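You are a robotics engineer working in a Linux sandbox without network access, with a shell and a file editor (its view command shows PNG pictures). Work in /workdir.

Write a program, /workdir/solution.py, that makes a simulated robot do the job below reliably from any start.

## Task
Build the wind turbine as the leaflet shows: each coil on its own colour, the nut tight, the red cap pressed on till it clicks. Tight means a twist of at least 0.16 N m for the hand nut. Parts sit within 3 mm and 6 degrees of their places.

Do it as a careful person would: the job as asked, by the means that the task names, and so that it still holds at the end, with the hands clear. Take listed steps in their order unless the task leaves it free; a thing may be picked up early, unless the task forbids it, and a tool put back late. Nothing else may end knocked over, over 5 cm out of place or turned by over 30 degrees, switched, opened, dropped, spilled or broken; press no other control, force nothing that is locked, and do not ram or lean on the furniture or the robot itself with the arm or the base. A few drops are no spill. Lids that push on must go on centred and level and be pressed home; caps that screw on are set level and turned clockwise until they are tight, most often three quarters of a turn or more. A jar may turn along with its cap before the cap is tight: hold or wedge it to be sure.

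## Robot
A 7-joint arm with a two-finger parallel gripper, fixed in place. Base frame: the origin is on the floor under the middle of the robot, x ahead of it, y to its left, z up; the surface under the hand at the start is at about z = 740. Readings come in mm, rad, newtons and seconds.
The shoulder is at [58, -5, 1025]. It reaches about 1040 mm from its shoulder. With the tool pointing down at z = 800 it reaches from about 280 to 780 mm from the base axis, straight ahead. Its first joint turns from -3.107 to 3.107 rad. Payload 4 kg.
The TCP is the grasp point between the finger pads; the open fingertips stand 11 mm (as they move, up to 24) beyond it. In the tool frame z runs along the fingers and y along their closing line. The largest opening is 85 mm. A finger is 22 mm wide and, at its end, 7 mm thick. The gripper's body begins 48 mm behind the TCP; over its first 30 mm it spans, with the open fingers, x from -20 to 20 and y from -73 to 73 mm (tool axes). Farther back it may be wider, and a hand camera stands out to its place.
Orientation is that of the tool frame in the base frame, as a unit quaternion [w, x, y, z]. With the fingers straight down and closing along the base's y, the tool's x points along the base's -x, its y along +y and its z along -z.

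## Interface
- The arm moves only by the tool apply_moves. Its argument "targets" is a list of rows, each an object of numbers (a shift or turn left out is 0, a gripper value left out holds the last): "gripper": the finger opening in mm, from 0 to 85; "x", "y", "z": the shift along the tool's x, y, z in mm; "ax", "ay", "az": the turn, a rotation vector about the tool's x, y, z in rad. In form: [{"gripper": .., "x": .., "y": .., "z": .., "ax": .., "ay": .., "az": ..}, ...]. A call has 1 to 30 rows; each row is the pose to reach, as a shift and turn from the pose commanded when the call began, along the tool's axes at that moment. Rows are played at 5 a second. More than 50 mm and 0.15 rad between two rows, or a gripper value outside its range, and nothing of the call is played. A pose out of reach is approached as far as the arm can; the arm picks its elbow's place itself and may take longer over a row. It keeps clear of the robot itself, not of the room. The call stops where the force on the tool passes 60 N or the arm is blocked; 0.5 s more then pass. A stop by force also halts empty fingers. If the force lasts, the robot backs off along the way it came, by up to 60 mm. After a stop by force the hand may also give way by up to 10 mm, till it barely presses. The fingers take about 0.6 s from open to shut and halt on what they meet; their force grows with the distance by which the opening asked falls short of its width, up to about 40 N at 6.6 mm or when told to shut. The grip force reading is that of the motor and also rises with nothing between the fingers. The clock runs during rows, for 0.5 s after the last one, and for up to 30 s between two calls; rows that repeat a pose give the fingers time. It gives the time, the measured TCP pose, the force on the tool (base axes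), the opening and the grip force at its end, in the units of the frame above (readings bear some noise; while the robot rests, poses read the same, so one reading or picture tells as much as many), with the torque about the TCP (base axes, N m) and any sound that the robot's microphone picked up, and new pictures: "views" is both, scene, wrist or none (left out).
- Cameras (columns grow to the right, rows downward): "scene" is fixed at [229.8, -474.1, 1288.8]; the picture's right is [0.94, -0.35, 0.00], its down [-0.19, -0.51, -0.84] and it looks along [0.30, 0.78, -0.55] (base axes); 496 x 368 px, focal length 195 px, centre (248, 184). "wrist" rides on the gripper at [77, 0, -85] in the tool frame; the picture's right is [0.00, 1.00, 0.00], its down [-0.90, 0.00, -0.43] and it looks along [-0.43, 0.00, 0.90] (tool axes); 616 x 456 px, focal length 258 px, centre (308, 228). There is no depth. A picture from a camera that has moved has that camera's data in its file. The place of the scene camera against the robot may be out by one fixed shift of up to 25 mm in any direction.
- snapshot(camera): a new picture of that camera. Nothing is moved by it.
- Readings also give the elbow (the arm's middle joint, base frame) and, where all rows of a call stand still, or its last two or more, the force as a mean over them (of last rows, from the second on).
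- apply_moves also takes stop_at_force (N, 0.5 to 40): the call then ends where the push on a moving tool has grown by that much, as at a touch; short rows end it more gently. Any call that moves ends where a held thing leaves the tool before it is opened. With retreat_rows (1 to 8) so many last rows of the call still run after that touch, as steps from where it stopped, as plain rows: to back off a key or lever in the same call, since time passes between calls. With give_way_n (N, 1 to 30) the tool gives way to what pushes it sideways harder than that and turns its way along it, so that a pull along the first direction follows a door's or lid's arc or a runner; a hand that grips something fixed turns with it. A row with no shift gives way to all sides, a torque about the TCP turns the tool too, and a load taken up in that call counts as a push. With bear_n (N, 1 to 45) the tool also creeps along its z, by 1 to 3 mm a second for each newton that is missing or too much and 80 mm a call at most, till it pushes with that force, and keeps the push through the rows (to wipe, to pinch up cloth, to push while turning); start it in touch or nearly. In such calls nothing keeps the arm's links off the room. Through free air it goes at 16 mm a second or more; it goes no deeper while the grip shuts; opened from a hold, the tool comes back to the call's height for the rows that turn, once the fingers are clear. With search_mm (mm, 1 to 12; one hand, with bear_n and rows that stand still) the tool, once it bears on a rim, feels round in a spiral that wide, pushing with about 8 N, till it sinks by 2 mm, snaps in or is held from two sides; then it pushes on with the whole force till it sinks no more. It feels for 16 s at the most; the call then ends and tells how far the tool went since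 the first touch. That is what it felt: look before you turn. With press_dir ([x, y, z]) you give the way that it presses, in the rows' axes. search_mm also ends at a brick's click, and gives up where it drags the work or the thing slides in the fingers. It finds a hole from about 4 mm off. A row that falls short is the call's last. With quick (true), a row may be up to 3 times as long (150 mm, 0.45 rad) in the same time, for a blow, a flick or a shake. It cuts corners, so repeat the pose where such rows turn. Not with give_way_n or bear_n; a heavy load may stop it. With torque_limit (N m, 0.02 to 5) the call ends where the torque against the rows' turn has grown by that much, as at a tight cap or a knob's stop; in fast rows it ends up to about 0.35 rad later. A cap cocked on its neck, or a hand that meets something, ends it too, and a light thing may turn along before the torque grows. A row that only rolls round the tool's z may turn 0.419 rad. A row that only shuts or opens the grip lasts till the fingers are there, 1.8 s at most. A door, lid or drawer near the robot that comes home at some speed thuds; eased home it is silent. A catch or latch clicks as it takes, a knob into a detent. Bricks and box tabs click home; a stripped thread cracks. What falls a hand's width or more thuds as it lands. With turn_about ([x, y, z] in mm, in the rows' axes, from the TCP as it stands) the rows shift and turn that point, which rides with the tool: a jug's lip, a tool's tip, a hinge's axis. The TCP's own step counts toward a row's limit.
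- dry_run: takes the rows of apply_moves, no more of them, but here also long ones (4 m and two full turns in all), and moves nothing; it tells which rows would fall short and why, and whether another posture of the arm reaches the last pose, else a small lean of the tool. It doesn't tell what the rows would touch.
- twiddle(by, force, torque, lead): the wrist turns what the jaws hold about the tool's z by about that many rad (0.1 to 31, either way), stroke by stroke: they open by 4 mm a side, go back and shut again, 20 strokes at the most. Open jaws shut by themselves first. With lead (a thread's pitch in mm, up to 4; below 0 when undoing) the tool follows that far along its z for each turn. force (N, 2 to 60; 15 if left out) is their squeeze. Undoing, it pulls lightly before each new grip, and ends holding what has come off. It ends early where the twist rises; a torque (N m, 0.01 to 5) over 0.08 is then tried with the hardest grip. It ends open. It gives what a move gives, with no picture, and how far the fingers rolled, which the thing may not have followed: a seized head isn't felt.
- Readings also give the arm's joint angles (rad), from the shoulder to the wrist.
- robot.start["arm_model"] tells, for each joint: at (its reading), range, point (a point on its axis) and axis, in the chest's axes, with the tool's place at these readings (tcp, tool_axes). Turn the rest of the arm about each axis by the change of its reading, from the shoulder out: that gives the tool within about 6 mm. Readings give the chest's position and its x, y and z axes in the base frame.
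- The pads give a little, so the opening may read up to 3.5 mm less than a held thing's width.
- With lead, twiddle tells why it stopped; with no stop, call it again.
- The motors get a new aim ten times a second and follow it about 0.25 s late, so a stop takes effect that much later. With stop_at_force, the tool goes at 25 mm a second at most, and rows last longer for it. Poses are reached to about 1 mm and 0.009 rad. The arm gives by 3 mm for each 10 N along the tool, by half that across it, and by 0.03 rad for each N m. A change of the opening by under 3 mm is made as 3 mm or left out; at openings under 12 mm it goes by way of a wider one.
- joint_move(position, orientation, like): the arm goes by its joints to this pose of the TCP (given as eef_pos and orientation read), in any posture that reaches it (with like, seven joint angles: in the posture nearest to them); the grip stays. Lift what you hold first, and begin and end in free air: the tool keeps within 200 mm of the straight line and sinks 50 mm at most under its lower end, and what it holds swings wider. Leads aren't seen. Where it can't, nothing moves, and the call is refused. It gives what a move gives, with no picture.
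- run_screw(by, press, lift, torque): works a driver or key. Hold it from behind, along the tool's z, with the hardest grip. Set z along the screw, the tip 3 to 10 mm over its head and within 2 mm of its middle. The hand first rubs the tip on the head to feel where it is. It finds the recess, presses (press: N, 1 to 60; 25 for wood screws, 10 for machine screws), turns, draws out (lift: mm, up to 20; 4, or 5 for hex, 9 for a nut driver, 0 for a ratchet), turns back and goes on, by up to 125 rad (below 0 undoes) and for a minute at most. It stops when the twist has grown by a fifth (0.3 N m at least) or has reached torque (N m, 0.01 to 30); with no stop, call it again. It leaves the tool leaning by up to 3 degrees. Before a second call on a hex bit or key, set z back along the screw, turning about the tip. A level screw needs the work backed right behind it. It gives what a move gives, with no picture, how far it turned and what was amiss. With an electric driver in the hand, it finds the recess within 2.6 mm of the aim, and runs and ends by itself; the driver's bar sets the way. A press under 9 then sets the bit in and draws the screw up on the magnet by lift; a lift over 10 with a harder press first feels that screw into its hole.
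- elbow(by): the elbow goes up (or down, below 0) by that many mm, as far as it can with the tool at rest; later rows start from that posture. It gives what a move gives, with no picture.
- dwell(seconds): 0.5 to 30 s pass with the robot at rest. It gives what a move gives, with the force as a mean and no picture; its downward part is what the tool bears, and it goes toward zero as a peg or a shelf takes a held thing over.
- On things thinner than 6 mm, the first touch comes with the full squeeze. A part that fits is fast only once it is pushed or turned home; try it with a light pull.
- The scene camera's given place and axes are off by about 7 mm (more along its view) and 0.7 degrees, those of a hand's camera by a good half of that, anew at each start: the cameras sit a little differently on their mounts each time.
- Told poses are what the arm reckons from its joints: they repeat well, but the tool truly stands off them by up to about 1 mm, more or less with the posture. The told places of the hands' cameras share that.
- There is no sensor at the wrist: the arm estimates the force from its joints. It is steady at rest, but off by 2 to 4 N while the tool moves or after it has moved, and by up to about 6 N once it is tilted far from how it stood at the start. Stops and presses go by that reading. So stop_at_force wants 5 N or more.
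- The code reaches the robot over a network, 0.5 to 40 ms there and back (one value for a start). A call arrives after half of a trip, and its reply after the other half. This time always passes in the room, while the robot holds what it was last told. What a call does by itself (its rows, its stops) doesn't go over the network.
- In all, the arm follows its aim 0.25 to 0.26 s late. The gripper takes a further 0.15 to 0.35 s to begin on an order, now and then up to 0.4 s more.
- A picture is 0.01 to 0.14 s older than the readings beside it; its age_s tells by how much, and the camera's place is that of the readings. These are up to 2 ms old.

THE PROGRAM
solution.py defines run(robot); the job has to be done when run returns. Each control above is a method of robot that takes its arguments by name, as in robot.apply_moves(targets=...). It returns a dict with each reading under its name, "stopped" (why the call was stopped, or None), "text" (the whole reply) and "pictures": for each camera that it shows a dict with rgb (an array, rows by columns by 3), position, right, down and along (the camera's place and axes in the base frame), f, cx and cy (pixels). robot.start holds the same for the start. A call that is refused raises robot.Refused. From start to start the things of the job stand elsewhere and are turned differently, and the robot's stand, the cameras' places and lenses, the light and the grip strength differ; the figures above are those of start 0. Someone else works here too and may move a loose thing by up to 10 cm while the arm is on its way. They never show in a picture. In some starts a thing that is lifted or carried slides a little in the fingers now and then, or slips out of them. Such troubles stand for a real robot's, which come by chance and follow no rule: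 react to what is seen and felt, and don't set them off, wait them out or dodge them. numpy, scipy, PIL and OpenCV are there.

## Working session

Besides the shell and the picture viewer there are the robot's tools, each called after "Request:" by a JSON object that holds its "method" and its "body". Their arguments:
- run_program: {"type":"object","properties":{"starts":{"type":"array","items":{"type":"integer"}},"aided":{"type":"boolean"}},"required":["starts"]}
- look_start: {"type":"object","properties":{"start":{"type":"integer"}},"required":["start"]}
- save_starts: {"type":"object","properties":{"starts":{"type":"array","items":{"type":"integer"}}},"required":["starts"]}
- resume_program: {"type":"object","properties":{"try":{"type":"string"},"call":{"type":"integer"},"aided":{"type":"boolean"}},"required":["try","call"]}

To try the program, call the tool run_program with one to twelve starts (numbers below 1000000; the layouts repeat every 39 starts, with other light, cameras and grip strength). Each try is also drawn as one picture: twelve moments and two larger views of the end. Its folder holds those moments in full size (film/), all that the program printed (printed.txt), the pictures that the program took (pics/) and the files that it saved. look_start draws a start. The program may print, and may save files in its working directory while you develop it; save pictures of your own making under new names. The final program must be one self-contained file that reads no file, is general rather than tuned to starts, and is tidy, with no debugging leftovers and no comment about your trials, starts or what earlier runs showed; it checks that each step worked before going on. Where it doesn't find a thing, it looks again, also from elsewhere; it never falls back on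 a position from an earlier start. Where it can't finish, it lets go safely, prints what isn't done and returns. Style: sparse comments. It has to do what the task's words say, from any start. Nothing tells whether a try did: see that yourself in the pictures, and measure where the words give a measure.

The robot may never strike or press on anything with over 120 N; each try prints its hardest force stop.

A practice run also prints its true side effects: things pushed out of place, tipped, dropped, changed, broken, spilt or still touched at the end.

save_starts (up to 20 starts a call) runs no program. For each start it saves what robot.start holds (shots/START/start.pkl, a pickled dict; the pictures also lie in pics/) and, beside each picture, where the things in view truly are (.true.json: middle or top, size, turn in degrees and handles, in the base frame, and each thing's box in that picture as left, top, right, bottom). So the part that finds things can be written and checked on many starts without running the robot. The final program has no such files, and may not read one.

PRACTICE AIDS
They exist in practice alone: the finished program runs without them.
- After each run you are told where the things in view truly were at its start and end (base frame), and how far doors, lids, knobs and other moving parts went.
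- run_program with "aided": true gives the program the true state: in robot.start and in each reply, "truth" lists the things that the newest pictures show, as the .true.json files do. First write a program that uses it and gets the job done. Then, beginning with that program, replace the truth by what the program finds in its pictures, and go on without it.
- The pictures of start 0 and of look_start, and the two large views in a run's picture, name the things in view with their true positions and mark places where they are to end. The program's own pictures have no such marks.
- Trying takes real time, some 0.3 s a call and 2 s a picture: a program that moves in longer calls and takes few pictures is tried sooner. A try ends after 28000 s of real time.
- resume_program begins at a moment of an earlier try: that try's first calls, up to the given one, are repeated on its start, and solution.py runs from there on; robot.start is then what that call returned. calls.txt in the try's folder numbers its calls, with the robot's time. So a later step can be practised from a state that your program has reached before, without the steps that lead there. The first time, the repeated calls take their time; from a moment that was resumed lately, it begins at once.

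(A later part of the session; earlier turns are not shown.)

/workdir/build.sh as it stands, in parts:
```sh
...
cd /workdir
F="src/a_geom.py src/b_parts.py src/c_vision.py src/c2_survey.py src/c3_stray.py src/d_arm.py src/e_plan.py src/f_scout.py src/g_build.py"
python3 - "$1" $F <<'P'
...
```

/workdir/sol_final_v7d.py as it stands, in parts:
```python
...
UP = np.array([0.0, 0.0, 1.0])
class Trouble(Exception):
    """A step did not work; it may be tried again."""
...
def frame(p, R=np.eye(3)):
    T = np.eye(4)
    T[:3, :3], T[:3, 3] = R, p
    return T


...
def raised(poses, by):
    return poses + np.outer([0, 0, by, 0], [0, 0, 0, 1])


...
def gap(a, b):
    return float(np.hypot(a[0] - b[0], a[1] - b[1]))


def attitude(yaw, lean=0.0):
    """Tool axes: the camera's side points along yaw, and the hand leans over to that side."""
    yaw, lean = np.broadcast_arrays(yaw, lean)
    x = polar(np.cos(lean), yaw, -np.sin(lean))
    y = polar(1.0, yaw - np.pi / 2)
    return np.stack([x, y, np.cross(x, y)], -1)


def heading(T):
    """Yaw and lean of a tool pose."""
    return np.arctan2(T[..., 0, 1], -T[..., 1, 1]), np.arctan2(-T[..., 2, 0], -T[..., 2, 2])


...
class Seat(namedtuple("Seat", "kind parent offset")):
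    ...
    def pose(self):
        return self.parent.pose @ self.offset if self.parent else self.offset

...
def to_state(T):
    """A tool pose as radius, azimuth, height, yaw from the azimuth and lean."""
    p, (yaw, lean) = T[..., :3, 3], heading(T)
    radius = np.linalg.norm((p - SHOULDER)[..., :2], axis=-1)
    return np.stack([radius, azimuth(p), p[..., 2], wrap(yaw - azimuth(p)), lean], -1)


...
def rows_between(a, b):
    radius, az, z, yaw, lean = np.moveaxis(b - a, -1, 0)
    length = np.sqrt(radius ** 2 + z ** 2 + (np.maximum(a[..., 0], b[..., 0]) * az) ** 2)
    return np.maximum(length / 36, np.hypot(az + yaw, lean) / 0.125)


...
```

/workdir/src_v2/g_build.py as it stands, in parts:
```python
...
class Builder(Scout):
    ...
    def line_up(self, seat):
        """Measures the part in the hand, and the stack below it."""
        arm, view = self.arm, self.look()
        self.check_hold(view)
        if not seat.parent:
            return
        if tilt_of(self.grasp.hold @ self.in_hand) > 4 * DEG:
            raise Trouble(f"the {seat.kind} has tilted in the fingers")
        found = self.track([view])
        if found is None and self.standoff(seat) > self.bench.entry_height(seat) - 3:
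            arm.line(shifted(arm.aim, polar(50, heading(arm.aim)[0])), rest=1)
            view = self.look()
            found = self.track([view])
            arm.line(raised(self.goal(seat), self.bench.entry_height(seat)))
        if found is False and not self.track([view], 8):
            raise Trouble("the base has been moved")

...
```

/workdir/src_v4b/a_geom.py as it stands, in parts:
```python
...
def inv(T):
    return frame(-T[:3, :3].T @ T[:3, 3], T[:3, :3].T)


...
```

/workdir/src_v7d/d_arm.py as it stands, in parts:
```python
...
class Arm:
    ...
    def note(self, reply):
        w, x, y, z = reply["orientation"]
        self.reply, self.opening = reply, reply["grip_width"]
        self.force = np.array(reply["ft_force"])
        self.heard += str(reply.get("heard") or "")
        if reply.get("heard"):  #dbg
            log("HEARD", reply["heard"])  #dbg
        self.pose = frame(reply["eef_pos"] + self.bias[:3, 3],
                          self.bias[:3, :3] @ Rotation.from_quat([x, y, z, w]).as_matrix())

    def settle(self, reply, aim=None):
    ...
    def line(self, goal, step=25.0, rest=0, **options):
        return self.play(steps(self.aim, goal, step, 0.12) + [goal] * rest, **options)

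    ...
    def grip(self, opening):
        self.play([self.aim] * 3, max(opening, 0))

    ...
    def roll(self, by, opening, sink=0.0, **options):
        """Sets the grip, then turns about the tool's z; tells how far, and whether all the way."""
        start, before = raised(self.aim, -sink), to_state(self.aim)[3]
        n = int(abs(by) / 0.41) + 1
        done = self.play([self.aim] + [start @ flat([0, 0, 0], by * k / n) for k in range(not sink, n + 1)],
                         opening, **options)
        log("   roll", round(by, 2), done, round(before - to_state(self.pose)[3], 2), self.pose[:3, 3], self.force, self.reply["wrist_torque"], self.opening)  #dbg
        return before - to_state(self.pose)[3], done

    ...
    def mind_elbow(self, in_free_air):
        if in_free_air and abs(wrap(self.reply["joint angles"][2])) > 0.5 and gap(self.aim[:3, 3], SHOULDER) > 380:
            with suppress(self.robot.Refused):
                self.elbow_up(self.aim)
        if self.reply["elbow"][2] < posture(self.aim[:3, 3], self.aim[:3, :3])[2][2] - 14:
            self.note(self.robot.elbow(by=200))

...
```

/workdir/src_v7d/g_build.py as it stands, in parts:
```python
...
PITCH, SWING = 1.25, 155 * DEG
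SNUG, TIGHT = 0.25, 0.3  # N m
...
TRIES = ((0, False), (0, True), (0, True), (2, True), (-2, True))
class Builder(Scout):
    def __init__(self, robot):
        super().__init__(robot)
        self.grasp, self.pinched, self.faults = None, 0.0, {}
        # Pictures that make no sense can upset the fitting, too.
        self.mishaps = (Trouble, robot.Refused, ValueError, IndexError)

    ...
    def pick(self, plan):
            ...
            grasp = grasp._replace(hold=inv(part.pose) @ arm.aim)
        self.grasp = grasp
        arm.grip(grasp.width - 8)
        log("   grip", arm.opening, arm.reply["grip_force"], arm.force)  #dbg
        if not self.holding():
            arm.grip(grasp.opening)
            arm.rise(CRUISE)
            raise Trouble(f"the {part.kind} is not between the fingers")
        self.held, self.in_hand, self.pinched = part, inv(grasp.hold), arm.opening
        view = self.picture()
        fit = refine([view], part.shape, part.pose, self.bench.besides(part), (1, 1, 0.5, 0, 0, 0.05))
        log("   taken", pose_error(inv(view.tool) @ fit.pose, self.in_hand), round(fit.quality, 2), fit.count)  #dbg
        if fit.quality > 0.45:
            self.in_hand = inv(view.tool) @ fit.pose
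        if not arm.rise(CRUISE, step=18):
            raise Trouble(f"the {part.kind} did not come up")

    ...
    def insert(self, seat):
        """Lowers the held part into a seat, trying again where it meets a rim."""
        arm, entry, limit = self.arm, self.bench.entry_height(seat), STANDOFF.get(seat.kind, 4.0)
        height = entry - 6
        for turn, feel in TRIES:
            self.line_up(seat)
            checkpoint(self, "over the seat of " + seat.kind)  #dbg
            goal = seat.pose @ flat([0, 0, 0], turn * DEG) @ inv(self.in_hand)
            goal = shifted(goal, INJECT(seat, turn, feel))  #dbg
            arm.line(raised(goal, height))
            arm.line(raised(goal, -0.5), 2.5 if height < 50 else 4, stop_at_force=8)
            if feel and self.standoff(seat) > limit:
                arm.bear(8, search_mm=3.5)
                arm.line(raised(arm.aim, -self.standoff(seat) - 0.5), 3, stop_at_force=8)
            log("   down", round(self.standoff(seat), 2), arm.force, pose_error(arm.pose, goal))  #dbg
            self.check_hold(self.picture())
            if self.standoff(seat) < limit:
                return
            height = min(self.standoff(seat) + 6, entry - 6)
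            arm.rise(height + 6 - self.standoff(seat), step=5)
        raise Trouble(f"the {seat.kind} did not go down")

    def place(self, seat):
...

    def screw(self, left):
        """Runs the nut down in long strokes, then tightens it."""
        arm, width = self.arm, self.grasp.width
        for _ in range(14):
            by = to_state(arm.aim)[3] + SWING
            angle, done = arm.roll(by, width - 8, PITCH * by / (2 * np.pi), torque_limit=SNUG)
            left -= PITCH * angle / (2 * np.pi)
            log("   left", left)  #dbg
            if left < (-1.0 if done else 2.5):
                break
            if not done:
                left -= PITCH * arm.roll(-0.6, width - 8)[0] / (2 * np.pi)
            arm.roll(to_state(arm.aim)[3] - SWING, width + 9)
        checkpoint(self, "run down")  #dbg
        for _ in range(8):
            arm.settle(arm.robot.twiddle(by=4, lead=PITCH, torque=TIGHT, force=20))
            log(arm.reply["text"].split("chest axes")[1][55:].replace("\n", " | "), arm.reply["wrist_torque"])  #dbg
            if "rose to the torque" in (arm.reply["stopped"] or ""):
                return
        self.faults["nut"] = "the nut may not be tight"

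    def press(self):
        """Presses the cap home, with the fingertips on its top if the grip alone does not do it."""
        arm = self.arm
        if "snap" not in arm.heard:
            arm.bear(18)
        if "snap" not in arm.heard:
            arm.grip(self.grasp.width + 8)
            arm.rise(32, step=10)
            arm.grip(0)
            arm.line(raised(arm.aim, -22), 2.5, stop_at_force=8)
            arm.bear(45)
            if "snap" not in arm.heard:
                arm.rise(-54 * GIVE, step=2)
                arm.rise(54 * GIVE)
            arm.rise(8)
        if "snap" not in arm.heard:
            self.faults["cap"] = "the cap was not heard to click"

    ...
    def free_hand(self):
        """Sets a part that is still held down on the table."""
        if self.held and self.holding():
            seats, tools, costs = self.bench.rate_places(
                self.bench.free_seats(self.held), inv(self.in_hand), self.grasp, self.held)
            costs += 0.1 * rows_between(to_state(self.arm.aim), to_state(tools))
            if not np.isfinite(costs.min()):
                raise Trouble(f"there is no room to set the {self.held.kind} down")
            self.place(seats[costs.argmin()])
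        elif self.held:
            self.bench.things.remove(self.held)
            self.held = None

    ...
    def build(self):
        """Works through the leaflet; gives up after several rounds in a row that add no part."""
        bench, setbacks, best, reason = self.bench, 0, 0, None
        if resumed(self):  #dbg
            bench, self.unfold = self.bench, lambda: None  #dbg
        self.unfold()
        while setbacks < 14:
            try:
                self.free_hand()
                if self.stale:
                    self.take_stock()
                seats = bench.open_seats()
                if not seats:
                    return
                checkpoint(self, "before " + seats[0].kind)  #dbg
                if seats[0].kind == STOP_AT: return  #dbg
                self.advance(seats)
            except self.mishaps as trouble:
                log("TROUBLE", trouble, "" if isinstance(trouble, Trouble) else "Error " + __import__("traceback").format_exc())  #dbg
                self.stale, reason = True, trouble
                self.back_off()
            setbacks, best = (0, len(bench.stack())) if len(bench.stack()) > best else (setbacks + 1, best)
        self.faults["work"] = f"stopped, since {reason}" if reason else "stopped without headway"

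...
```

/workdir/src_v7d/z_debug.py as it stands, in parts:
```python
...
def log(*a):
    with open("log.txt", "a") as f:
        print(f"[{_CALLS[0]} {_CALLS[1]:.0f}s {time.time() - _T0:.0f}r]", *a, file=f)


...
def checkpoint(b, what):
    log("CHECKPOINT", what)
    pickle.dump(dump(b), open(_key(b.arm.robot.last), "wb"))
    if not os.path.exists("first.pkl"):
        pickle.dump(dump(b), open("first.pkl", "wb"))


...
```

```bash
cd /workdir && cat src/f_scout.py
```

```text
# ---------------------------------------------------------------- getting about and looking

TABLE = 740.0
# Rounds of pictures over the table: the hand's x values and y values.
OVERVIEWS = (((366, 586), (-300, -50, 200, 450)), ((366, 620), (-390, -220, 20, 280, 520)),
             ((376, 520, 660), (-340, -220, 20, 130, 380)))


class Scout:
    """Keeps the bench's picture of the table true."""

    def __init__(self, robot):
        self.arm, self.bench = Arm(robot), Bench(TABLE)
        self.mount, self.gains = np.zeros(6), np.ones(3)
        self.held = self.in_hand = self.target = None
        self.calibrated, self.stale, self.doubted, self.rounds = False, True, [], 0

    def spheres(self, opening=None):
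        """The hand and what it holds."""
        spheres = hand_spheres(round(max(opening or 0, self.arm.opening)))
        if self.held:
            hull = self.held.shape.spheres()
            spheres = np.vstack([spheres, np.c_[carry(self.in_hand, hull[:, :3]), hull[:, 3]]])
        return spheres

    def travel(self, goal, opening=None):
        spheres = self.spheres(opening)
        self.arm.mind_elbow(lowest(self.arm.aim[None], spheres)[0] > self.bench.table + SHAFT_TOP + 20)
        poses = self.bench.route(self.arm.aim, goal, spheres, self.bench.besides(self.held))
        poses = [row for a, b in zip([self.arm.aim] + poses, poses) for row in steps(a, b, 48, 0.145)]
        log("travel", len(poses), "rows to", to_state(goal) / [1, DEG, 1, DEG, DEG])  #dbg
        if not self.arm.play(poses, opening):
            raise Trouble(self.arm.reply["stopped"] or "the arm fell short on its way")

    def back_off(self):
        """Goes straight up as far as is free, since things may no longer be where they were."""
        poses = np.array([raised(self.arm.aim, d) for d in range(0, 300, 15)])
        clear = self.bench.clearance(poses, self.spheres(), self.bench.besides(self.held))
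        free = (clear >= min(clear[0], 1)) & (posture(poses[:, :3, 3], poses[:, :3, :3])[1] > 0.05)
        count = np.cumprod(free & (poses[:, 2, 3] < self.bench.table + 300)).sum()
        if count > 1:
            self.arm.line(poses[count - 1], 5, stop_at_force=15)

    def picture(self):
        picture = self.arm.picture()
        view = View(picture, self.arm.opening, self.mount, self.gains)
        self.arm.adopt(view.tool)
        if self.held:
            self.held.pose = view.tool @ self.in_hand
        keep(self, view, picture)  #dbg
        return view

    def look(self):
        """Takes a picture, and notes if something in it is no longer where it was."""
        view, bench = self.picture(), self.bench
        for thing in bench.loose() + [bench.plate()]:
            if thing is self.held or gap(thing.at, view.eye) > 300 or any(gap(thing.at, p) < 5 for p in self.doubted):
                continue
            match = view.match(thing.shape, thing.pose, bench.besides(thing), 3)
            if match.visible >= 25 and match.weight.sum() < 0.25 * match.visible:
                log("DOUBT", thing.kind, thing.at, match.visible, match.weight.sum())  #dbg
                self.doubted.append(thing.at)
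                self.stale = True
        return view

    def overview(self):
        columns, rows = OVERVIEWS[self.rounds % len(OVERVIEWS)]
        self.rounds += 1
        views = []
        for k, x in enumerate(columns):
            for y in rows[::-1] if k % 2 else rows:
                tool = frame([x, y, self.bench.table + 300], attitude(0, -25 * DEG))
                if self.bench.clearance(tool[None], hand_spheres(85), self.bench.things)[0] > 12:
                    self.travel(tool, 85)
                    views.append(self.picture())
        return views

    def from_above(self):
        """A picture of the stack, taken clear over the shaft."""
        self.travel(frame(self.bench.things[0].at + [-70, 0, 300], attitude(0, -22 * DEG)), 85)
        return self.picture()

    def viewpoint(self, points, yaw, lean, top):
        """A free pose with the given attitude that shows the points from near by, below a line in the picture."""
        centre, ticks = points.mean(0), np.arange(-200, 201, 25)
        places = np.array([(x, y, z) for x in ticks for y in ticks for z in (105, 135, 170)]) + centre
        tools = np.tile(frame(centre, attitude(yaw + azimuth(centre), lean)), (len(places), 1, 1))
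        tools[:, :3, 3] = places
        lenses = tools @ LENS
        local = (points - lenses[:, None, :3, 3]) @ lenses[:, :3, :3]
        u, v = np.moveaxis(local[..., :2] / local[..., 2:].clip(1), -1, 0)
        score = ((abs(u) < 1.05) & (v > -top) & (v < 0.15)).mean(1) - np.linalg.norm(local, axis=-1).mean(1) / 400
        best = tools[np.argsort(-score)[:150]]
        free = self.bench.clearance(best, hand_spheres(85), self.bench.things) > 22
        free &= lowest(best, hand_spheres(85)) > self.bench.table + CRUISE
        free &= posture(best[:, :3, 3], best[:, :3, :3])[1] > 0.12
        return best[free][0] if free.any() else None

    def close_views(self, points, attitudes, top=0.8):
        for yaw, lean in attitudes:
            tool = self.viewpoint(points, yaw * DEG, lean * DEG, top)
            if tool is not None:
                self.travel(tool, 85)
                yield self.picture()

    def unfold(self):
        arm = self.arm
        arm.rise(TABLE + 340 - arm.aim[2, 3])
        arm.line(frame(SHOULDER + polar(370, azimuth(arm.aim[:3, 3]), 85), arm.aim[:3, :3]))
        arm.elbow_up(frame([400, -200, TABLE + 360], attitude(0, 0)))

    def learn_camera(self, views):
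        """Finds the base, and from its coloured seats how the camera sits and how high the table is."""
        bench = self.bench
        gains = white_balance(views, TABLE)
        self.gains = self.gains * gains
        for view in views:
            view.tint(gains)
        chart = Chart(views, TABLE)
        bench.things = chart.find({"base": 1}, [], least=0.2)
        if not bench.things:
            raise Trouble("the base was not found")
        base = bench.things[0]
        base.built = True
        near = chart.best_views(base.at, 5) + [self.from_above()]
        self.adjust(views + near, near, all_round=False)
        chart = Chart(views, TABLE)
        bench.things += chart.find({k: 1 for k in KIT if k.endswith("disc")}, bench.things)
        bench.set_clutter(*chart.clutter(bench.things))
        if chart.stub_behind(base):
            base.pose = base.pose @ flat([0, 0, 0], np.pi)
        for view in self.close_views(carry(base.pose, polar(75, np.arange(12) * 30 * DEG, BASE_TOP)),
                                     ((0, -25), (90, 0), (140, 30), (150, 0), (-90, 0), (-140, 30))):
            near.append(view)
            if refine([view], base.shape, search([view], base.shape, base.pose, (), 20, step=2)).quality < 0.3:
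                raise Trouble("the base has been moved")
        self.adjust(views + near, near, all_round=True)
        bench.table, self.calibrated = base.at[2], True

    def adjust(self, views, near, all_round):
        base = self.bench.things[0]
        mount, base.pose, quality = calibrate(near, base.pose, self.mount, all_round)
        log("calibrated", mount, base.at, yaw_of(base.pose) / DEG, quality, len(near))  #dbg
        if quality < 0.6:
            raise Trouble("the pictures of the base do not agree")
        self.mount = mount
        for view in views:
            view.remount(mount)

    def survey(self):
        """Looks over the whole table and lists the loose parts afresh; what has moved gets a closer look."""
        bench, views = self.bench, self.overview()
        known = bench.besides(self.target) if self.calibrated else None
        if self.calibrated:
            self.find_stack(views)
        else:
            self.learn_camera(views)
        stack = bench.stack()
        chart = Chart(views, bench.table, stack[1:])
        bench.things = stack + chart.find(bench.missing(stack), stack)
        bench.set_clutter(*chart.clutter(bench.things))
        for part in bench.loose() if known else ():
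            if not any(t.kind == part.kind and np.linalg.norm(t.at - part.at) < 5 for t in known):
                bench.things.remove(part)
                self.inspect(part)
        log("SURVEY missing", {k: n for k, n in bench.missing(bench.things).items() if n})  #dbg
        for t in bench.loose():  #dbg
            log("   found", t.kind, t.at, round(yaw_of(t.pose) / DEG, 1), round(getattr(t, "merit", 0), 2))  #dbg
        return chart

    def find_stack(self, views):
        plate = self.bench.plate()
        near = Chart(views, plate.at[2]).best_views(plate.at)
        found = self.track(near) or self.track(near, 8, 1.5) or self.track(near, 110, 2.5)
        if not (found and self.track([self.from_above()], 3)):
            raise Trouble("the base was not found again")

    def inspect(self, guess):
        """Looks from all round at what may be a part, and lists it if it is one."""
        bench, points = self.bench, guess.middle + polar(min(guess.shape.radius, 25), np.arange(6) * 60 * DEG)
        bench.things.append(guess)
        views = list(self.close_views(points, ((135, 15), (70, 5), (0, -25), (-70, 5), (-135, 15)), 0.3))
        bench.things.remove(guess)
        fit = fit_stray(views, guess, bench.things, bench.table)
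        part = Thing(guess.kind, fit.pose)
        exposed = fit.quality * fit.count > 0.4 * sum(len(v.edges(part.shape, part.pose)[0]) for v in views)
        alone = all(np.linalg.norm(t.middle - part.middle) > 10 for t in bench.things)
        if fit.quality > 0.5 and exposed and alone and (part.slant > 0.3 or colour_fits(views, part.kind, part.pose)):
            bench.things.append(part)

    def hunt(self, chart, near):
        """Looks for the parts that are neither built in nor standing on the table."""
        bench = self.bench
        for kind in filter(bench.missing(bench.things).get, KIT):
            for guess in suspects(chart, kind, bench.things, bench.ever_bare, near)[:5]:
                log("SUSPECT", kind, guess.middle, round(tilt_of(guess.pose) / DEG))  #dbg
                if bench.missing(bench.things)[kind]:
                    self.inspect(guess)

    def track(self, views, span=0, step=1.0):
        """Updates where the stack stands, from its top plate; false if the views show that it is not there."""
        plate = self.bench.plate()
        others, guess = self.bench.besides(plate), plate.pose
        if span:
            guess = search(views, plate.shape, guess, others if span < 20 else (), span, 10 * DEG, step)
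        fit = refine(views, plate.shape, guess, others if span < 20 else (), (2, 2, 1, 0, 0, 0.05))
        log("   track", plate.kind, pose_error(fit.pose, plate.pose), round(fit.quality, 2), fit.count)  #dbg
        if fit.quality > 0.45 and fit.count >= 25:
            self.bench.move_stack(fit.pose @ inv(plate.pose))
        return fit.quality > 0.45 or fit.count < 12 and not span

    def watch_stack(self):
        """Looks at the stack from where the hand is, since the arm's small errors change with its posture."""
        view = self.look()
        if not (self.track([view]) or self.track([view], 8)):
            raise Trouble("the base has been moved")
        return view

    def sight(self, part, views, span):
        """Updates where a loose part stands."""
        if self.stale:
            raise Trouble("something has been moved")
        others = self.bench.besides(part)
        guess = search(views, part.shape, part.pose, others, span, 4 * DEG * bool(part.shape.period or part.slant))
        # From near by, even the arm's small error in height can spoil a fit.
        fit = better(*(refine(views, part.shape, guess, others, (30, 30, z, 0, 0, 1), (2, 1.5)) for z in (0, 1)))
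        log("   sight", part.kind, pose_error(fit.pose, part.pose), round(fit.quality, 2), fit.count)  #dbg
        if fit.count < 15:
            return
        if fit.quality < (0.45 if part.slant < 0.3 else 0.3):
            raise Trouble(f"the {part.kind} is not where it was")
        part.pose = fit.pose

    def seated(self, seat, views, part=None):
        """Whether the pictures show a part in its seat."""
        fit = refine(views, SHAPES[seat.kind], seat.pose, self.bench.besides(part), (2, 2, 1, 0, 0, 0.05))
        log("   placed", seat.kind, pose_error(fit.pose, seat.pose), round(fit.quality, 2), fit.count)  #dbg
        return fit.quality > 0.35 and np.linalg.norm(fit.pose[:3, 3] - seat.pose[:3, 3]) < 2.8
```

```bash
cd /workdir && python3 - <<'P'
import re
p='src/d_arm.py'; s=open(p).read()
s=s.replace('''        self.reply, self.opening = reply, reply["grip_width"]
''','''        self.reply, self.opening, self.wrist = reply, reply["grip_width"], reply["joint angles"][6]
''')
s=s.replace('''        start, before = raised(self.aim, -sink), to_state(self.aim)[3]
''','''        start, before = raised(self.aim, -sink), self.wrist
''')
s=s.replace('round(before - to_state(self.pose)[3], 2), self.pose[:3, 3], self.force, self.reply["wrist_torque"], self.opening)','round(before - self.wrist, 2), self.pose[:3, 3], self.force, self.reply["wrist_torque"], self.opening, np.round(self.reply["joint angles"], 2))')
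s=s.replace('return before - to_state(self.pose)[3], done','return before - self.wrist, done')
open(p,'w').write(s)

p='src/g_build.py'; s=open(p).read()
old=s[s.index('    def screw(self, left):'):s.index('    def press(self):')]
new='''    def screw(self, left):
        """Runs the nut down in long strokes, then tightens it."""
        arm, width, lead = self.arm, self.grasp.width, PITCH / (2 * np.pi)
        home, self.faults["nut"] = arm.aim[:3, 3] - UP * left, "the nut did not come tight"

        def centre():
            arm.grip(width + 9)
            arm.line(frame(home + UP * max(left, 0), attitude(heading(arm.aim)[0])))

        for _ in range(18):
            by = arm.wrist + SWING
            angle, done = arm.roll(by, width - 8, lead * by, torque_limit=SNUG)
            left -= lead * angle
            log("   left", left)  #dbg
            if left < (-1.0 if done else 2.5):
                break
            if not done:
                left -= lead * arm.roll(-np.clip(angle, 0, 0.6), width - 8)[0]
                centre()
            arm.roll(arm.wrist - SWING, width + 9)
            arm.mind_elbow(False)
        checkpoint(self, "run down")  #dbg
        for _ in range(16):
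            arm.settle(arm.robot.twiddle(by=4, lead=PITCH, torque=TIGHT, force=20))
            log(arm.reply["text"].split("chest axes")[1][55:].replace("\\n", " | "), arm.reply["wrist_torque"], arm.pose[:3, 3])  #dbg
            if "rose to the torque" in (arm.reply["stopped"] or ""):
                del self.faults["nut"]
                return
            left -= lead * 4
            centre()

'''
s=s.replace(old,new)
s=s.replace('''        self.grasp, self.pinched, self.faults = None, 0.0, {}
''','''        self.grasp, self.pinched, self.balks, self.faults = None, 0.0, [], {}
''')
s=s.replace('''        self.held, self.in_hand, self.pinched = part, inv(grasp.hold), arm.opening
''','''        self.held, self.in_hand, self.pinched, self.balks = part, inv(grasp.hold), arm.opening, []
''')
s=s.replace('''        height = entry - 6
        for turn, feel in TRIES:
''','''        height = entry - 6
        if self.balks and not seat.parent:
            # A part that stops short of the table in two places has turned in the fingers.
            limit = 20.0
        for turn, feel in TRIES if seat.parent else TRIES[:1]:
''')
s=s.replace('''        raise Trouble(f"the {seat.kind} did not go down")
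''','''        if not seat.parent:
            self.balks.append(seat.pose[:3, 3])
        raise Trouble(f"the {seat.kind} did not go down")
''')
s=s.replace('''            costs += 0.1 * rows_between(to_state(self.arm.aim), to_state(tools))
''','''            costs += 0.1 * rows_between(to_state(self.arm.aim), to_state(tools))
            costs += [100 * sum(gap(seat.pose[:3, 3], p) < 50 for p in self.balks) for seat in seats]
''')
s=s.replace('''                if not seats:
                    return
''','''                if not seats or seats[0].kind == "cap" and "nut" in self.faults:
                    return
''')
open(p,'w').write(s)
P
./build.sh; diff -r src src_v7d
```

```text
2126 lines
diff -r src/d_arm.py src_v7d/d_arm.py
16c16
<         self.reply, self.opening, self.wrist = reply, reply["grip_width"], reply["joint angles"][6]
---
>         self.reply, self.opening = reply, reply["grip_width"]
71c71
<         start, before = raised(self.aim, -sink), self.wrist
---
>         start, before = raised(self.aim, -sink), to_state(self.aim)[3]
75,76c75,76
<         log("   roll", round(by, 2), done, round(before - self.wrist, 2), self.pose[:3, 3], self.force, self.reply["wrist_torque"], self.opening, np.round(self.reply["joint angles"], 2))  #dbg
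<         return before - self.wrist, done
---
>         log("   roll", round(by, 2), done, round(before - to_state(self.pose)[3], 2), self.pose[:3, 3], self.force, self.reply["wrist_torque"], self.opening)  #dbg
>         return before - to_state(self.pose)[3], done
diff -r src/g_build.py src_v7d/g_build.py
14c14
<         self.grasp, self.pinched, self.balks, self.faults = None, 0.0, [], {}
---
>         self.grasp, self.pinched, self.faults = None, 0.0, {}
43c43
<         self.held, self.in_hand, self.pinched, self.balks = part, inv(grasp.hold), arm.opening, []
---
>         self.held, self.in_hand, self.pinched = part, inv(grasp.hold), arm.opening
93,96c93
<         if self.balks and not seat.parent:
<             # A part that stops short of the table in two places has turned in the fingers.
<             limit = 20.0
<         for turn, feel in TRIES if seat.parent else TRIES[:1]:
---
>         for turn, feel in TRIES:
112,113d108
<         if not seat.parent:
<             self.balks.append(seat.pose[:3, 3])
144,154c139,143
<         arm, width, lead = self.arm, self.grasp.width, PITCH / (2 * np.pi)
<         home, self.faults["nut"] = arm.aim[:3, 3] - UP * left, "the nut did not come tight"
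< 
<         def centre():
<             arm.grip(width + 9)
<             arm.line(frame(home + UP * max(left, 0), attitude(heading(arm.aim)[0])))
< 
<         for _ in range(18):
<             by = arm.wrist + SWING
<             angle, done = arm.roll(by, width - 8, lead * by, torque_limit=SNUG)
<             left -= lead * angle
---
>         arm, width = self.arm, self.grasp.width
>         for _ in range(14):
>             by = to_state(arm.aim)[3] + SWING
>             angle, done = arm.roll(by, width - 8, PITCH * by / (2 * np.pi), torque_limit=SNUG)
>             left -= PITCH * angle / (2 * np.pi)
159,162c148,149
<                 left -= lead * arm.roll(-np.clip(angle, 0, 0.6), width - 8)[0]
<                 centre()
<             arm.roll(arm.wrist - SWING, width + 9)
<             arm.mind_elbow(False)
---
>                 left -= PITCH * arm.roll(-0.6, width - 8)[0] / (2 * np.pi)
>             arm.roll(to_state(arm.aim)[3] - SWING, width + 9)
164c151
<         for _ in range(16):
---
>         for _ in range(8):
166c153
<             log(arm.reply["text"].split("chest axes")[1][55:].replace("\n", " | "), arm.reply["wrist_torque"], arm.pose[:3, 3])  #dbg
---
>             log(arm.reply["text"].split("chest axes")[1][55:].replace("\n", " | "), arm.reply["wrist_torque"])  #dbg
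168d154
<                 del self.faults["nut"]
170,171c156
<             left -= lead * 4
<             centre()
---
>         self.faults["nut"] = "the nut may not be tight"
229d213
<             costs += [100 * sum(gap(seat.pose[:3, 3], p) < 50 for p in self.balks) for seat in seats]
260c244
<                 if not seats or seats[0].kind == "cap" and "nut" in self.faults:
---
>                 if not seats:
```

Request:
{"method": "run_program", "body": {"starts": [242,777001,201,199,281,500,611,722], "aided": true}}

```text
start 242: the program ran to its end; ended at 1027 s after 501 calls; force stops 0; side effects: none; picture: runs/046_start242/film.png
truly, at the start (base frame, mm): turbine base middle [725.0, 182.0, 864.0], turned -180.0 degrees; red coil middle [459.0, 315.0, 748.0], turned 133.0 degrees; yellow coil middle [469.0, 453.0, 748.0], turned 62.0 degrees; blue coil middle [542.0, 95.0, 748.0], turned -89.0 degrees; red coil middle [572.0, 288.0, 748.0], turned -99.0 degrees; yellow coil middle [480.0, 101.0, 748.0], turned 106.0 degrees; blue coil middle [598.0, 489.0, 748.0], turned 31.0 degrees; ball bearing middle [550.0, 402.0, 746.0], turned 0.0 degrees; magnet disc middle [748.0, 421.0, 753.0], turned -91.0 degrees; wind scoop middle [518.0, 186.0, 775.0], turned -130.0 degrees; wind scoop middle [568.0, -264.0, 775.0], turned 100.0 degrees; wind scoop middle [506.0, -147.0, 775.0], turned -91.0 degrees; wind scoop middle [565.0, 9.0, 775.0], turned -86.0 degrees; wind scoop middle [567.0, -90.0, 775.0], turned -100.0 degrees; wind scoop middle [501.0, 10.0, 775.0], turned -88.0 degrees; pegged disc middle [725.0, -54.0, 751.0], turned -49.0 degrees
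truly, at the end (base frame, mm): turbine base middle [670.0, 169.0, 864.0], turned -176.0 degrees; magnet disc middle [670.0, 175.0, 793.0], turned -177.0 degrees; wind scoop middle [622.0, 161.0, 823.0], turned -176.0 degrees; wind scoop middle [682.0, 224.0, 823.0], turned 64.0 degrees; wind scoop middle [634.0, 210.0, 888.0], turned 124.0 degrees; wind scoop middle [658.0, 126.0, 888.0], turned -116.0 degrees; pegged disc middle [670.0, 176.0, 859.0], turned -56.0 degrees; cover disc middle [670.0, 176.0, 924.0], turned -56.0 degrees; ball bearing middle [670.0, 176.0, 942.0], turned -160.0 degrees; brass collar middle [670.0, 175.0, 954.0], turned -132.0 degrees; hand nut middle [670.0, 176.0, 968.0], turned -164.0 degrees; rain cap middle [670.0, 176.0, 988.0], turned 124.0 degrees
The turbine is built.

start 777001: the program ran to its end; ended at 929 s after 449 calls; force stops 0; side effects: none; picture: runs/046_start777001/film.png
truly, at the start (base frame, mm): turbine base middle [697.0, 50.0, 864.0], turned -90.0 degrees; red coil middle [599.0, 252.0, 748.0], turned -1.0 degrees; yellow coil middle [517.0, 82.0, 748.0], turned -154.0 degrees; blue coil middle [572.0, -69.0, 748.0], turned -177.0 degrees; red coil middle [462.0, 351.0, 748.0], turned 9.0 degrees; yellow coil middle [484.0, 201.0, 748.0], turned 10.0 degrees; blue coil middle [538.0, 312.0, 748.0], turned -116.0 degrees; ball bearing middle [553.0, 198.0, 746.0], turned -48.0 degrees; magnet disc middle [742.0, 259.0, 753.0], turned -73.0 degrees; wind scoop middle [471.0, -79.0, 775.0], turned 109.0 degrees; wind scoop middle [843.0, -390.0, 775.0], turned 135.0 degrees; wind scoop middle [465.0, -211.0, 775.0], turned -136.0 degrees; wind scoop middle [560.0, -245.0,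 775.0], turned 174.0 degrees; wind scoop middle [472.0, -346.0, 775.0], turned 128.0 degrees; wind scoop middle [681.0, -408.0, 775.0], turned 9.0 degrees; pegged disc middle [732.0, -158.0, 751.0], turned 7.0 degrees
truly, at the end (base frame, mm): turbine base middle [697.0, 50.0, 864.0], turned -90.0 degrees; magnet disc middle [690.0, 50.0, 793.0], turned 30.0 degrees; wind scoop middle [654.0, 16.0, 888.0], turned -150.0 degrees; wind scoop middle [642.0, 65.0, 823.0], turned 151.0 degrees; wind scoop middle [679.0, 100.0, 888.0], turned 90.0 degrees; pegged disc middle [690.0, 51.0, 859.0], turned 30.0 degrees; cover disc middle [690.0, 51.0, 924.0], turned 30.0 degrees
The turbine is built.

start 201: the program ran to its end; ended at 990 s after 478 calls; force stops 0; side effects: none; picture: runs/046_start201/film.png
truly, at the start (base frame, mm): turbine base middle [727.0, 31.0, 864.0], turned -92.0 degrees; red coil middle [472.0, 357.0, 748.0], turned 106.0 degrees; yellow coil middle [572.0, 27.0, 748.0], turned 26.0 degrees; blue coil middle [502.0, 68.0, 748.0], turned -10.0 degrees; red coil middle [534.0, 310.0, 748.0], turned -167.0 degrees; yellow coil middle [489.0, 5.0, 748.0], turned -88.0 degrees; blue coil middle [504.0, 150.0, 748.0], turned 17.0 degrees; ball bearing middle [811.0, 404.0, 746.0], turned -139.0 degrees; magnet disc middle [705.0, 260.0, 753.0], turned -73.0 degrees; wind scoop middle [445.0, -114.0, 775.0], turned 147.0 degrees; wind scoop middle [474.0, -238.0, 775.0], turned -31.0 degrees; wind scoop middle [679.0, -369.0, 775.0], turned 71.0 degrees; wind scoop middle [536.0, -72.0, 775.0], turned -138.0 degrees; wind scoop middle [562.0, -206.0, 775.0], turned -108.0 degrees; wind scoop middle [574.0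, -431.0, 775.0], turned 73.0 degrees; pegged disc middle [697.0, -171.0, 751.0], turned 180.0 degrees
truly, at the end (base frame, mm): turbine base middle [699.0, 31.0, 864.0], turned -93.0 degrees; magnet disc middle [692.0, 32.0, 793.0], turned -94.0 degrees; wind scoop middle [740.0, 14.0, 888.0], turned -34.0 degrees; wind scoop middle [654.0, 0.0, 888.0], turned -154.0 degrees; wind scoop middle [701.0, -18.0, 823.0], turned -94.0 degrees; wind scoop middle [646.0, 50.0, 823.0], turned 146.0 degrees; pegged disc middle [693.0, 32.0, 859.0], turned 146.0 degrees; cover disc middle [693.0, 32.0, 924.0], turned 147.0 degrees; hand nut middle [692.0, 31.0, 968.0], turned 15.0 degrees; rain cap middle [692.0, 31.0, 988.0], turned -4.0 degrees
The turbine is built.

start 199: the program ran to its end; ended at 900 s after 434 calls; force stops 0; side effects: none; picture: runs/046_start199/film.png
truly, at the start (base frame, mm): turbine base middle [697.0, 50.0, 864.0], turned -90.0 degrees; red coil middle [599.0, 252.0, 748.0], turned -1.0 degrees; yellow coil middle [517.0, 82.0, 748.0], turned -154.0 degrees; blue coil middle [572.0, -69.0, 748.0], turned -177.0 degrees; red coil middle [462.0, 351.0, 748.0], turned 9.0 degrees; yellow coil middle [484.0, 201.0, 748.0], turned 10.0 degrees; blue coil middle [538.0, 312.0, 748.0], turned -116.0 degrees; ball bearing middle [553.0, 198.0, 746.0], turned -48.0 degrees; magnet disc middle [742.0, 259.0, 753.0], turned -73.0 degrees; wind scoop middle [471.0, -79.0, 775.0], turned 109.0 degrees; wind scoop middle [843.0, -390.0, 775.0], turned 135.0 degrees; wind scoop middle [465.0, -211.0, 775.0], turned -136.0 degrees; wind scoop middle [560.0, -245.0, 775.0], turned 174.0 degrees; wind scoop middle [472.0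, -346.0, 775.0], turned 128.0 degrees; wind scoop middle [681.0, -408.0, 775.0], turned 9.0 degrees; pegged disc middle [732.0, -158.0, 751.0], turned 7.0 degrees
truly, at the end (base frame, mm): turbine base middle [697.0, 50.0, 864.0], turned -90.0 degrees; ball bearing middle [690.0, 49.0, 942.0], turned -7.0 degrees; magnet disc middle [690.0, 49.0, 793.0], turned 30.0 degrees; wind scoop middle [642.0, 64.0, 823.0], turned 150.0 degrees; wind scoop middle [679.0, 99.0, 888.0], turned 90.0 degrees; pegged disc middle [691.0, 50.0, 859.0], turned 30.0 degrees; cover disc middle [690.0, 49.0, 924.0], turned 30.0 degrees; hand nut middle [690.0, 50.0, 968.0], turned -8.0 degrees; rain cap middle [690.0, 50.0, 988.0], turned 125.0 degrees
The turbine is built.

start 281: the program ran to its end; ended at 952 s after 459 calls; force stops 0; side effects: none; picture: runs/046_start281/film.png
truly, at the start (base frame, mm): turbine base middle [725.0, 182.0, 864.0], turned -180.0 degrees; red coil middle [459.0, 315.0, 748.0], turned 133.0 degrees; yellow coil middle [469.0, 453.0, 748.0], turned 62.0 degrees; blue coil middle [542.0, 95.0, 748.0], turned -89.0 degrees; red coil middle [572.0, 288.0, 748.0], turned -99.0 degrees; yellow coil middle [480.0, 101.0, 748.0], turned 106.0 degrees; blue coil middle [598.0, 489.0, 748.0], turned 31.0 degrees; ball bearing middle [550.0, 402.0, 746.0], turned 0.0 degrees; magnet disc middle [748.0, 421.0, 753.0], turned -91.0 degrees; wind scoop middle [518.0, 186.0, 775.0], turned -130.0 degrees; wind scoop middle [568.0, -264.0, 775.0], turned 100.0 degrees; wind scoop middle [506.0, -147.0, 775.0], turned -91.0 degrees; wind scoop middle [565.0, 9.0, 775.0], turned -86.0 degrees; wind scoop middle [567.0, -90.0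, 775.0], turned -100.0 degrees; wind scoop middle [501.0, 10.0, 775.0], turned -88.0 degrees; pegged disc middle [725.0, -54.0, 751.0], turned -49.0 degrees
truly, at the end (base frame, mm): turbine base middle [670.0, 167.0, 864.0], turned -176.0 degrees; magnet disc middle [670.0, 174.0, 793.0], turned -176.0 degrees; wind scoop middle [622.0, 160.0, 823.0], turned -175.0 degrees; wind scoop middle [682.0, 224.0, 823.0], turned 64.0 degrees; wind scoop middle [634.0, 209.0, 888.0], turned 124.0 degrees; wind scoop middle [659.0, 125.0, 888.0], turned -117.0 degrees; pegged disc middle [670.0, 174.0, 859.0], turned -56.0 degrees; cover disc middle [670.0, 174.0, 924.0], turned -57.0 degrees; ball bearing middle [670.0, 173.0, 942.0], turned -161.0 degrees; brass collar middle [670.0, 174.0, 954.0], turned -62.0 degrees; hand nut middle [670.0, 174.0, 968.0], turned 103.0 degrees; rain cap middle [670.0, 174.0, 988.0], turned 148.0 degrees
The turbine is built.

start 500: the program ran to its end; ended at 1046 s after 505 calls; force stops 0; side effects: none; picture: runs/046_start500/film.png
truly, at the start (base frame, mm): turbine base middle [667.0, 195.0, 864.0], turned -85.0 degrees; red coil middle [409.0, 465.0, 748.0], turned 3.0 degrees; yellow coil middle [454.0, 284.0, 748.0], turned 98.0 degrees; blue coil middle [502.0, 193.0, 748.0], turned -148.0 degrees; red coil middle [411.0, 353.0, 748.0], turned -124.0 degrees; yellow coil middle [396.0, 279.0, 748.0], turned -160.0 degrees; blue coil middle [481.0, 436.0, 748.0], turned 123.0 degrees; ball bearing middle [436.0, 600.0, 746.0], turned 12.0 degrees; magnet disc middle [656.0, 439.0, 753.0], turned -62.0 degrees; wind scoop middle [437.0, 112.0, 775.0], turned 91.0 degrees; wind scoop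 middle [440.0, -81.0, 775.0], turned 113.0 degrees; wind scoop middle [479.0, -277.0, 775.0], turned 79.0 degrees; wind scoop middle [503.0, 50.0, 775.0], turned -78.0 degrees; wind scoop middle [530.0, -53.0, 775.0], turned -90.0 degrees; wind scoop middle [581.0, -192.0, 775.0], turned -45.0 degrees; pegged disc middle [676.0, -26.0, 751.0], turned -166.0 degrees
truly, at the end (base frame, mm): turbine base middle [667.0, 195.0, 864.0], turned -85.0 degrees; magnet disc middle [659.0, 194.0, 793.0], turned -84.0 degrees; wind scoop middle [644.0, 242.0, 888.0], turned 96.0 degrees; wind scoop middle [610.0, 205.0, 823.0], turned 156.0 degrees; wind scoop middle [627.0, 157.0, 888.0], turned -144.0 degrees; pegged disc middle [660.0, 194.0, 859.0], turned 156.0 degrees; cover disc middle [660.0, 195.0, 924.0], turned -84.0 degrees; ball bearing middle [659.0, 194.0, 942.0], turned 79.0 degrees; hand nut middle [660.0, 194.0, 968.0], turned -144.0 degrees; rain cap middle [660.0, 194.0, 988.0], turned 28.0 degrees
The turbine is built.

start 611: the program ran to its end; ended at 859 s after 414 calls; force stops 0; side effects: none; picture: runs/046_start611/film.png
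truly, at the start (base frame, mm): turbine base middle [597.0, 150.0, 864.0], turned -90.0 degrees; red coil middle [491.0, 465.0, 748.0], turned 4.0 degrees; yellow coil middle [416.0, 94.0, 748.0], turned -89.0 degrees; blue coil middle [377.0, 209.0, 748.0], turned -20.0 degrees; red coil middle [430.0, 369.0, 748.0], turned -105.0 degrees; yellow coil middle [356.0, 98.0, 748.0], turned -35.0 degrees; blue coil middle [431.0, 442.0, 748.0], turned 63.0 degrees; ball bearing middle [455.0, 301.0, 746.0], turned -87.0 degrees; magnet disc middle [624.0, 372.0, 753.0], turned -86.0 degrees; wind scoop middle [373.0, 14.0, 775.0], turned -86.0 degrees; wind scoop middle [400.0, -95.0, 775.0], turned 140.0 degrees; wind scoop middle [365.0, -200.0, 775.0], turned -93.0 degrees; wind scoop middle [453.0, -1.0, 775.0], turned -91.0 degrees; wind scoop middle [391.0, -306.0, 775.0], turned -8.0 degrees; wind scoop middle [689.0, -254.0, 775.0], turned 100.0 degrees; pegged disc middle [610.0, -60.0, 751.0], turned -50.0 degrees
truly, at the end (base frame, mm): turbine base middle [597.0, 150.0, 864.0], turned -90.0 degrees; ball bearing middle [590.0, 150.0, 942.0], turned -47.0 degrees; magnet disc middle [591.0, 150.0, 793.0], turned -89.0 degrees; wind scoop middle [579.0, 200.0, 888.0], turned 90.0 degrees; wind scoop middle [554.0, 116.0, 888.0], turned -149.0 degrees; wind scoop middle [542.0, 164.0, 823.0], turned 150.0 degrees; pegged disc middle [591.0, 150.0, 859.0], turned -89.0 degrees; cover disc middle [591.0, 150.0, 924.0], turned 150.0 degrees; brass collar middle [590.0, 150.0, 954.0], turned 127.0 degrees; hand nut middle [590.0, 150.0, 968.0], turned -163.0 degrees; rain cap middle [590.0, 150.0, 988.0], turned -58.0 degrees
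The turbine is built.

start 722: the program ran to its end; ended at 934 s after 461 calls; force stops 0; side effects: none; picture: runs/046_start722/film.png
truly, at the start (base frame, mm): turbine base middle [583.0, 54.0, 864.0], turned -90.0 degrees; red coil middle [368.0, 146.0, 748.0], turned 144.0 degrees; yellow coil middle [453.0, 237.0, 748.0], turned 86.0 degrees; blue coil middle [369.0, 81.0, 748.0], turned -153.0 degrees; red coil middle [374.0, 364.0, 748.0], turned -128.0 degrees; yellow coil middle [374.0, -1.0, 748.0], turned 146.0 degrees; blue coil middle [447.0, 321.0, 748.0], turned 47.0 degrees; ball bearing middle [453.0, 162.0, 746.0], turned 147.0 degrees; magnet disc middle [600.0, 265.0, 753.0], turned -78.0 degrees; wind scoop middle [443.0, -70.0, 775.0], turned -94.0 degrees; wind scoop middle [363.0, -154.0, 775.0], turned -101.0 degrees; wind scoop middle [376.0, -306.0, 775.0], turned -134.0 degrees; wind scoop middle [529.0, -375.0, 775.0], turned -34.0 degrees; wind scoop middle [450.0, -160.0, 775.0], turned -84.0 degrees; wind scoop middle [625.0, -416.0, 775.0], turned 32.0 degrees; pegged disc middle [610.0, -160.0, 751.0], turned -50.0 degrees
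truly, at the end (base frame, mm): turbine base middle [583.0, 54.0, 864.0], turned -90.0 degrees; magnet disc middle [576.0, 54.0, 793.0], turned -90.0 degrees; wind scoop middle [540.0, 20.0, 888.0], turned -149.0 degrees; wind scoop middle [588.0, 5.0, 823.0], turned -90.0 degrees; wind scoop middle [528.0, 69.0, 823.0], turned 150.0 degrees; wind scoop middle [624.0, 39.0, 888.0], turned -30.0 degrees; pegged disc middle [576.0, 54.0, 859.0], turned 150.0 degrees; cover disc middle [575.0, 54.0, 924.0], turned 30.0 degrees; hand nut middle [576.0, 54.0, 968.0], turned 75.0 degrees; rain cap middle [576.0, 54.0, 988.0], turned 64.0 degrees
The turbine is built.
```

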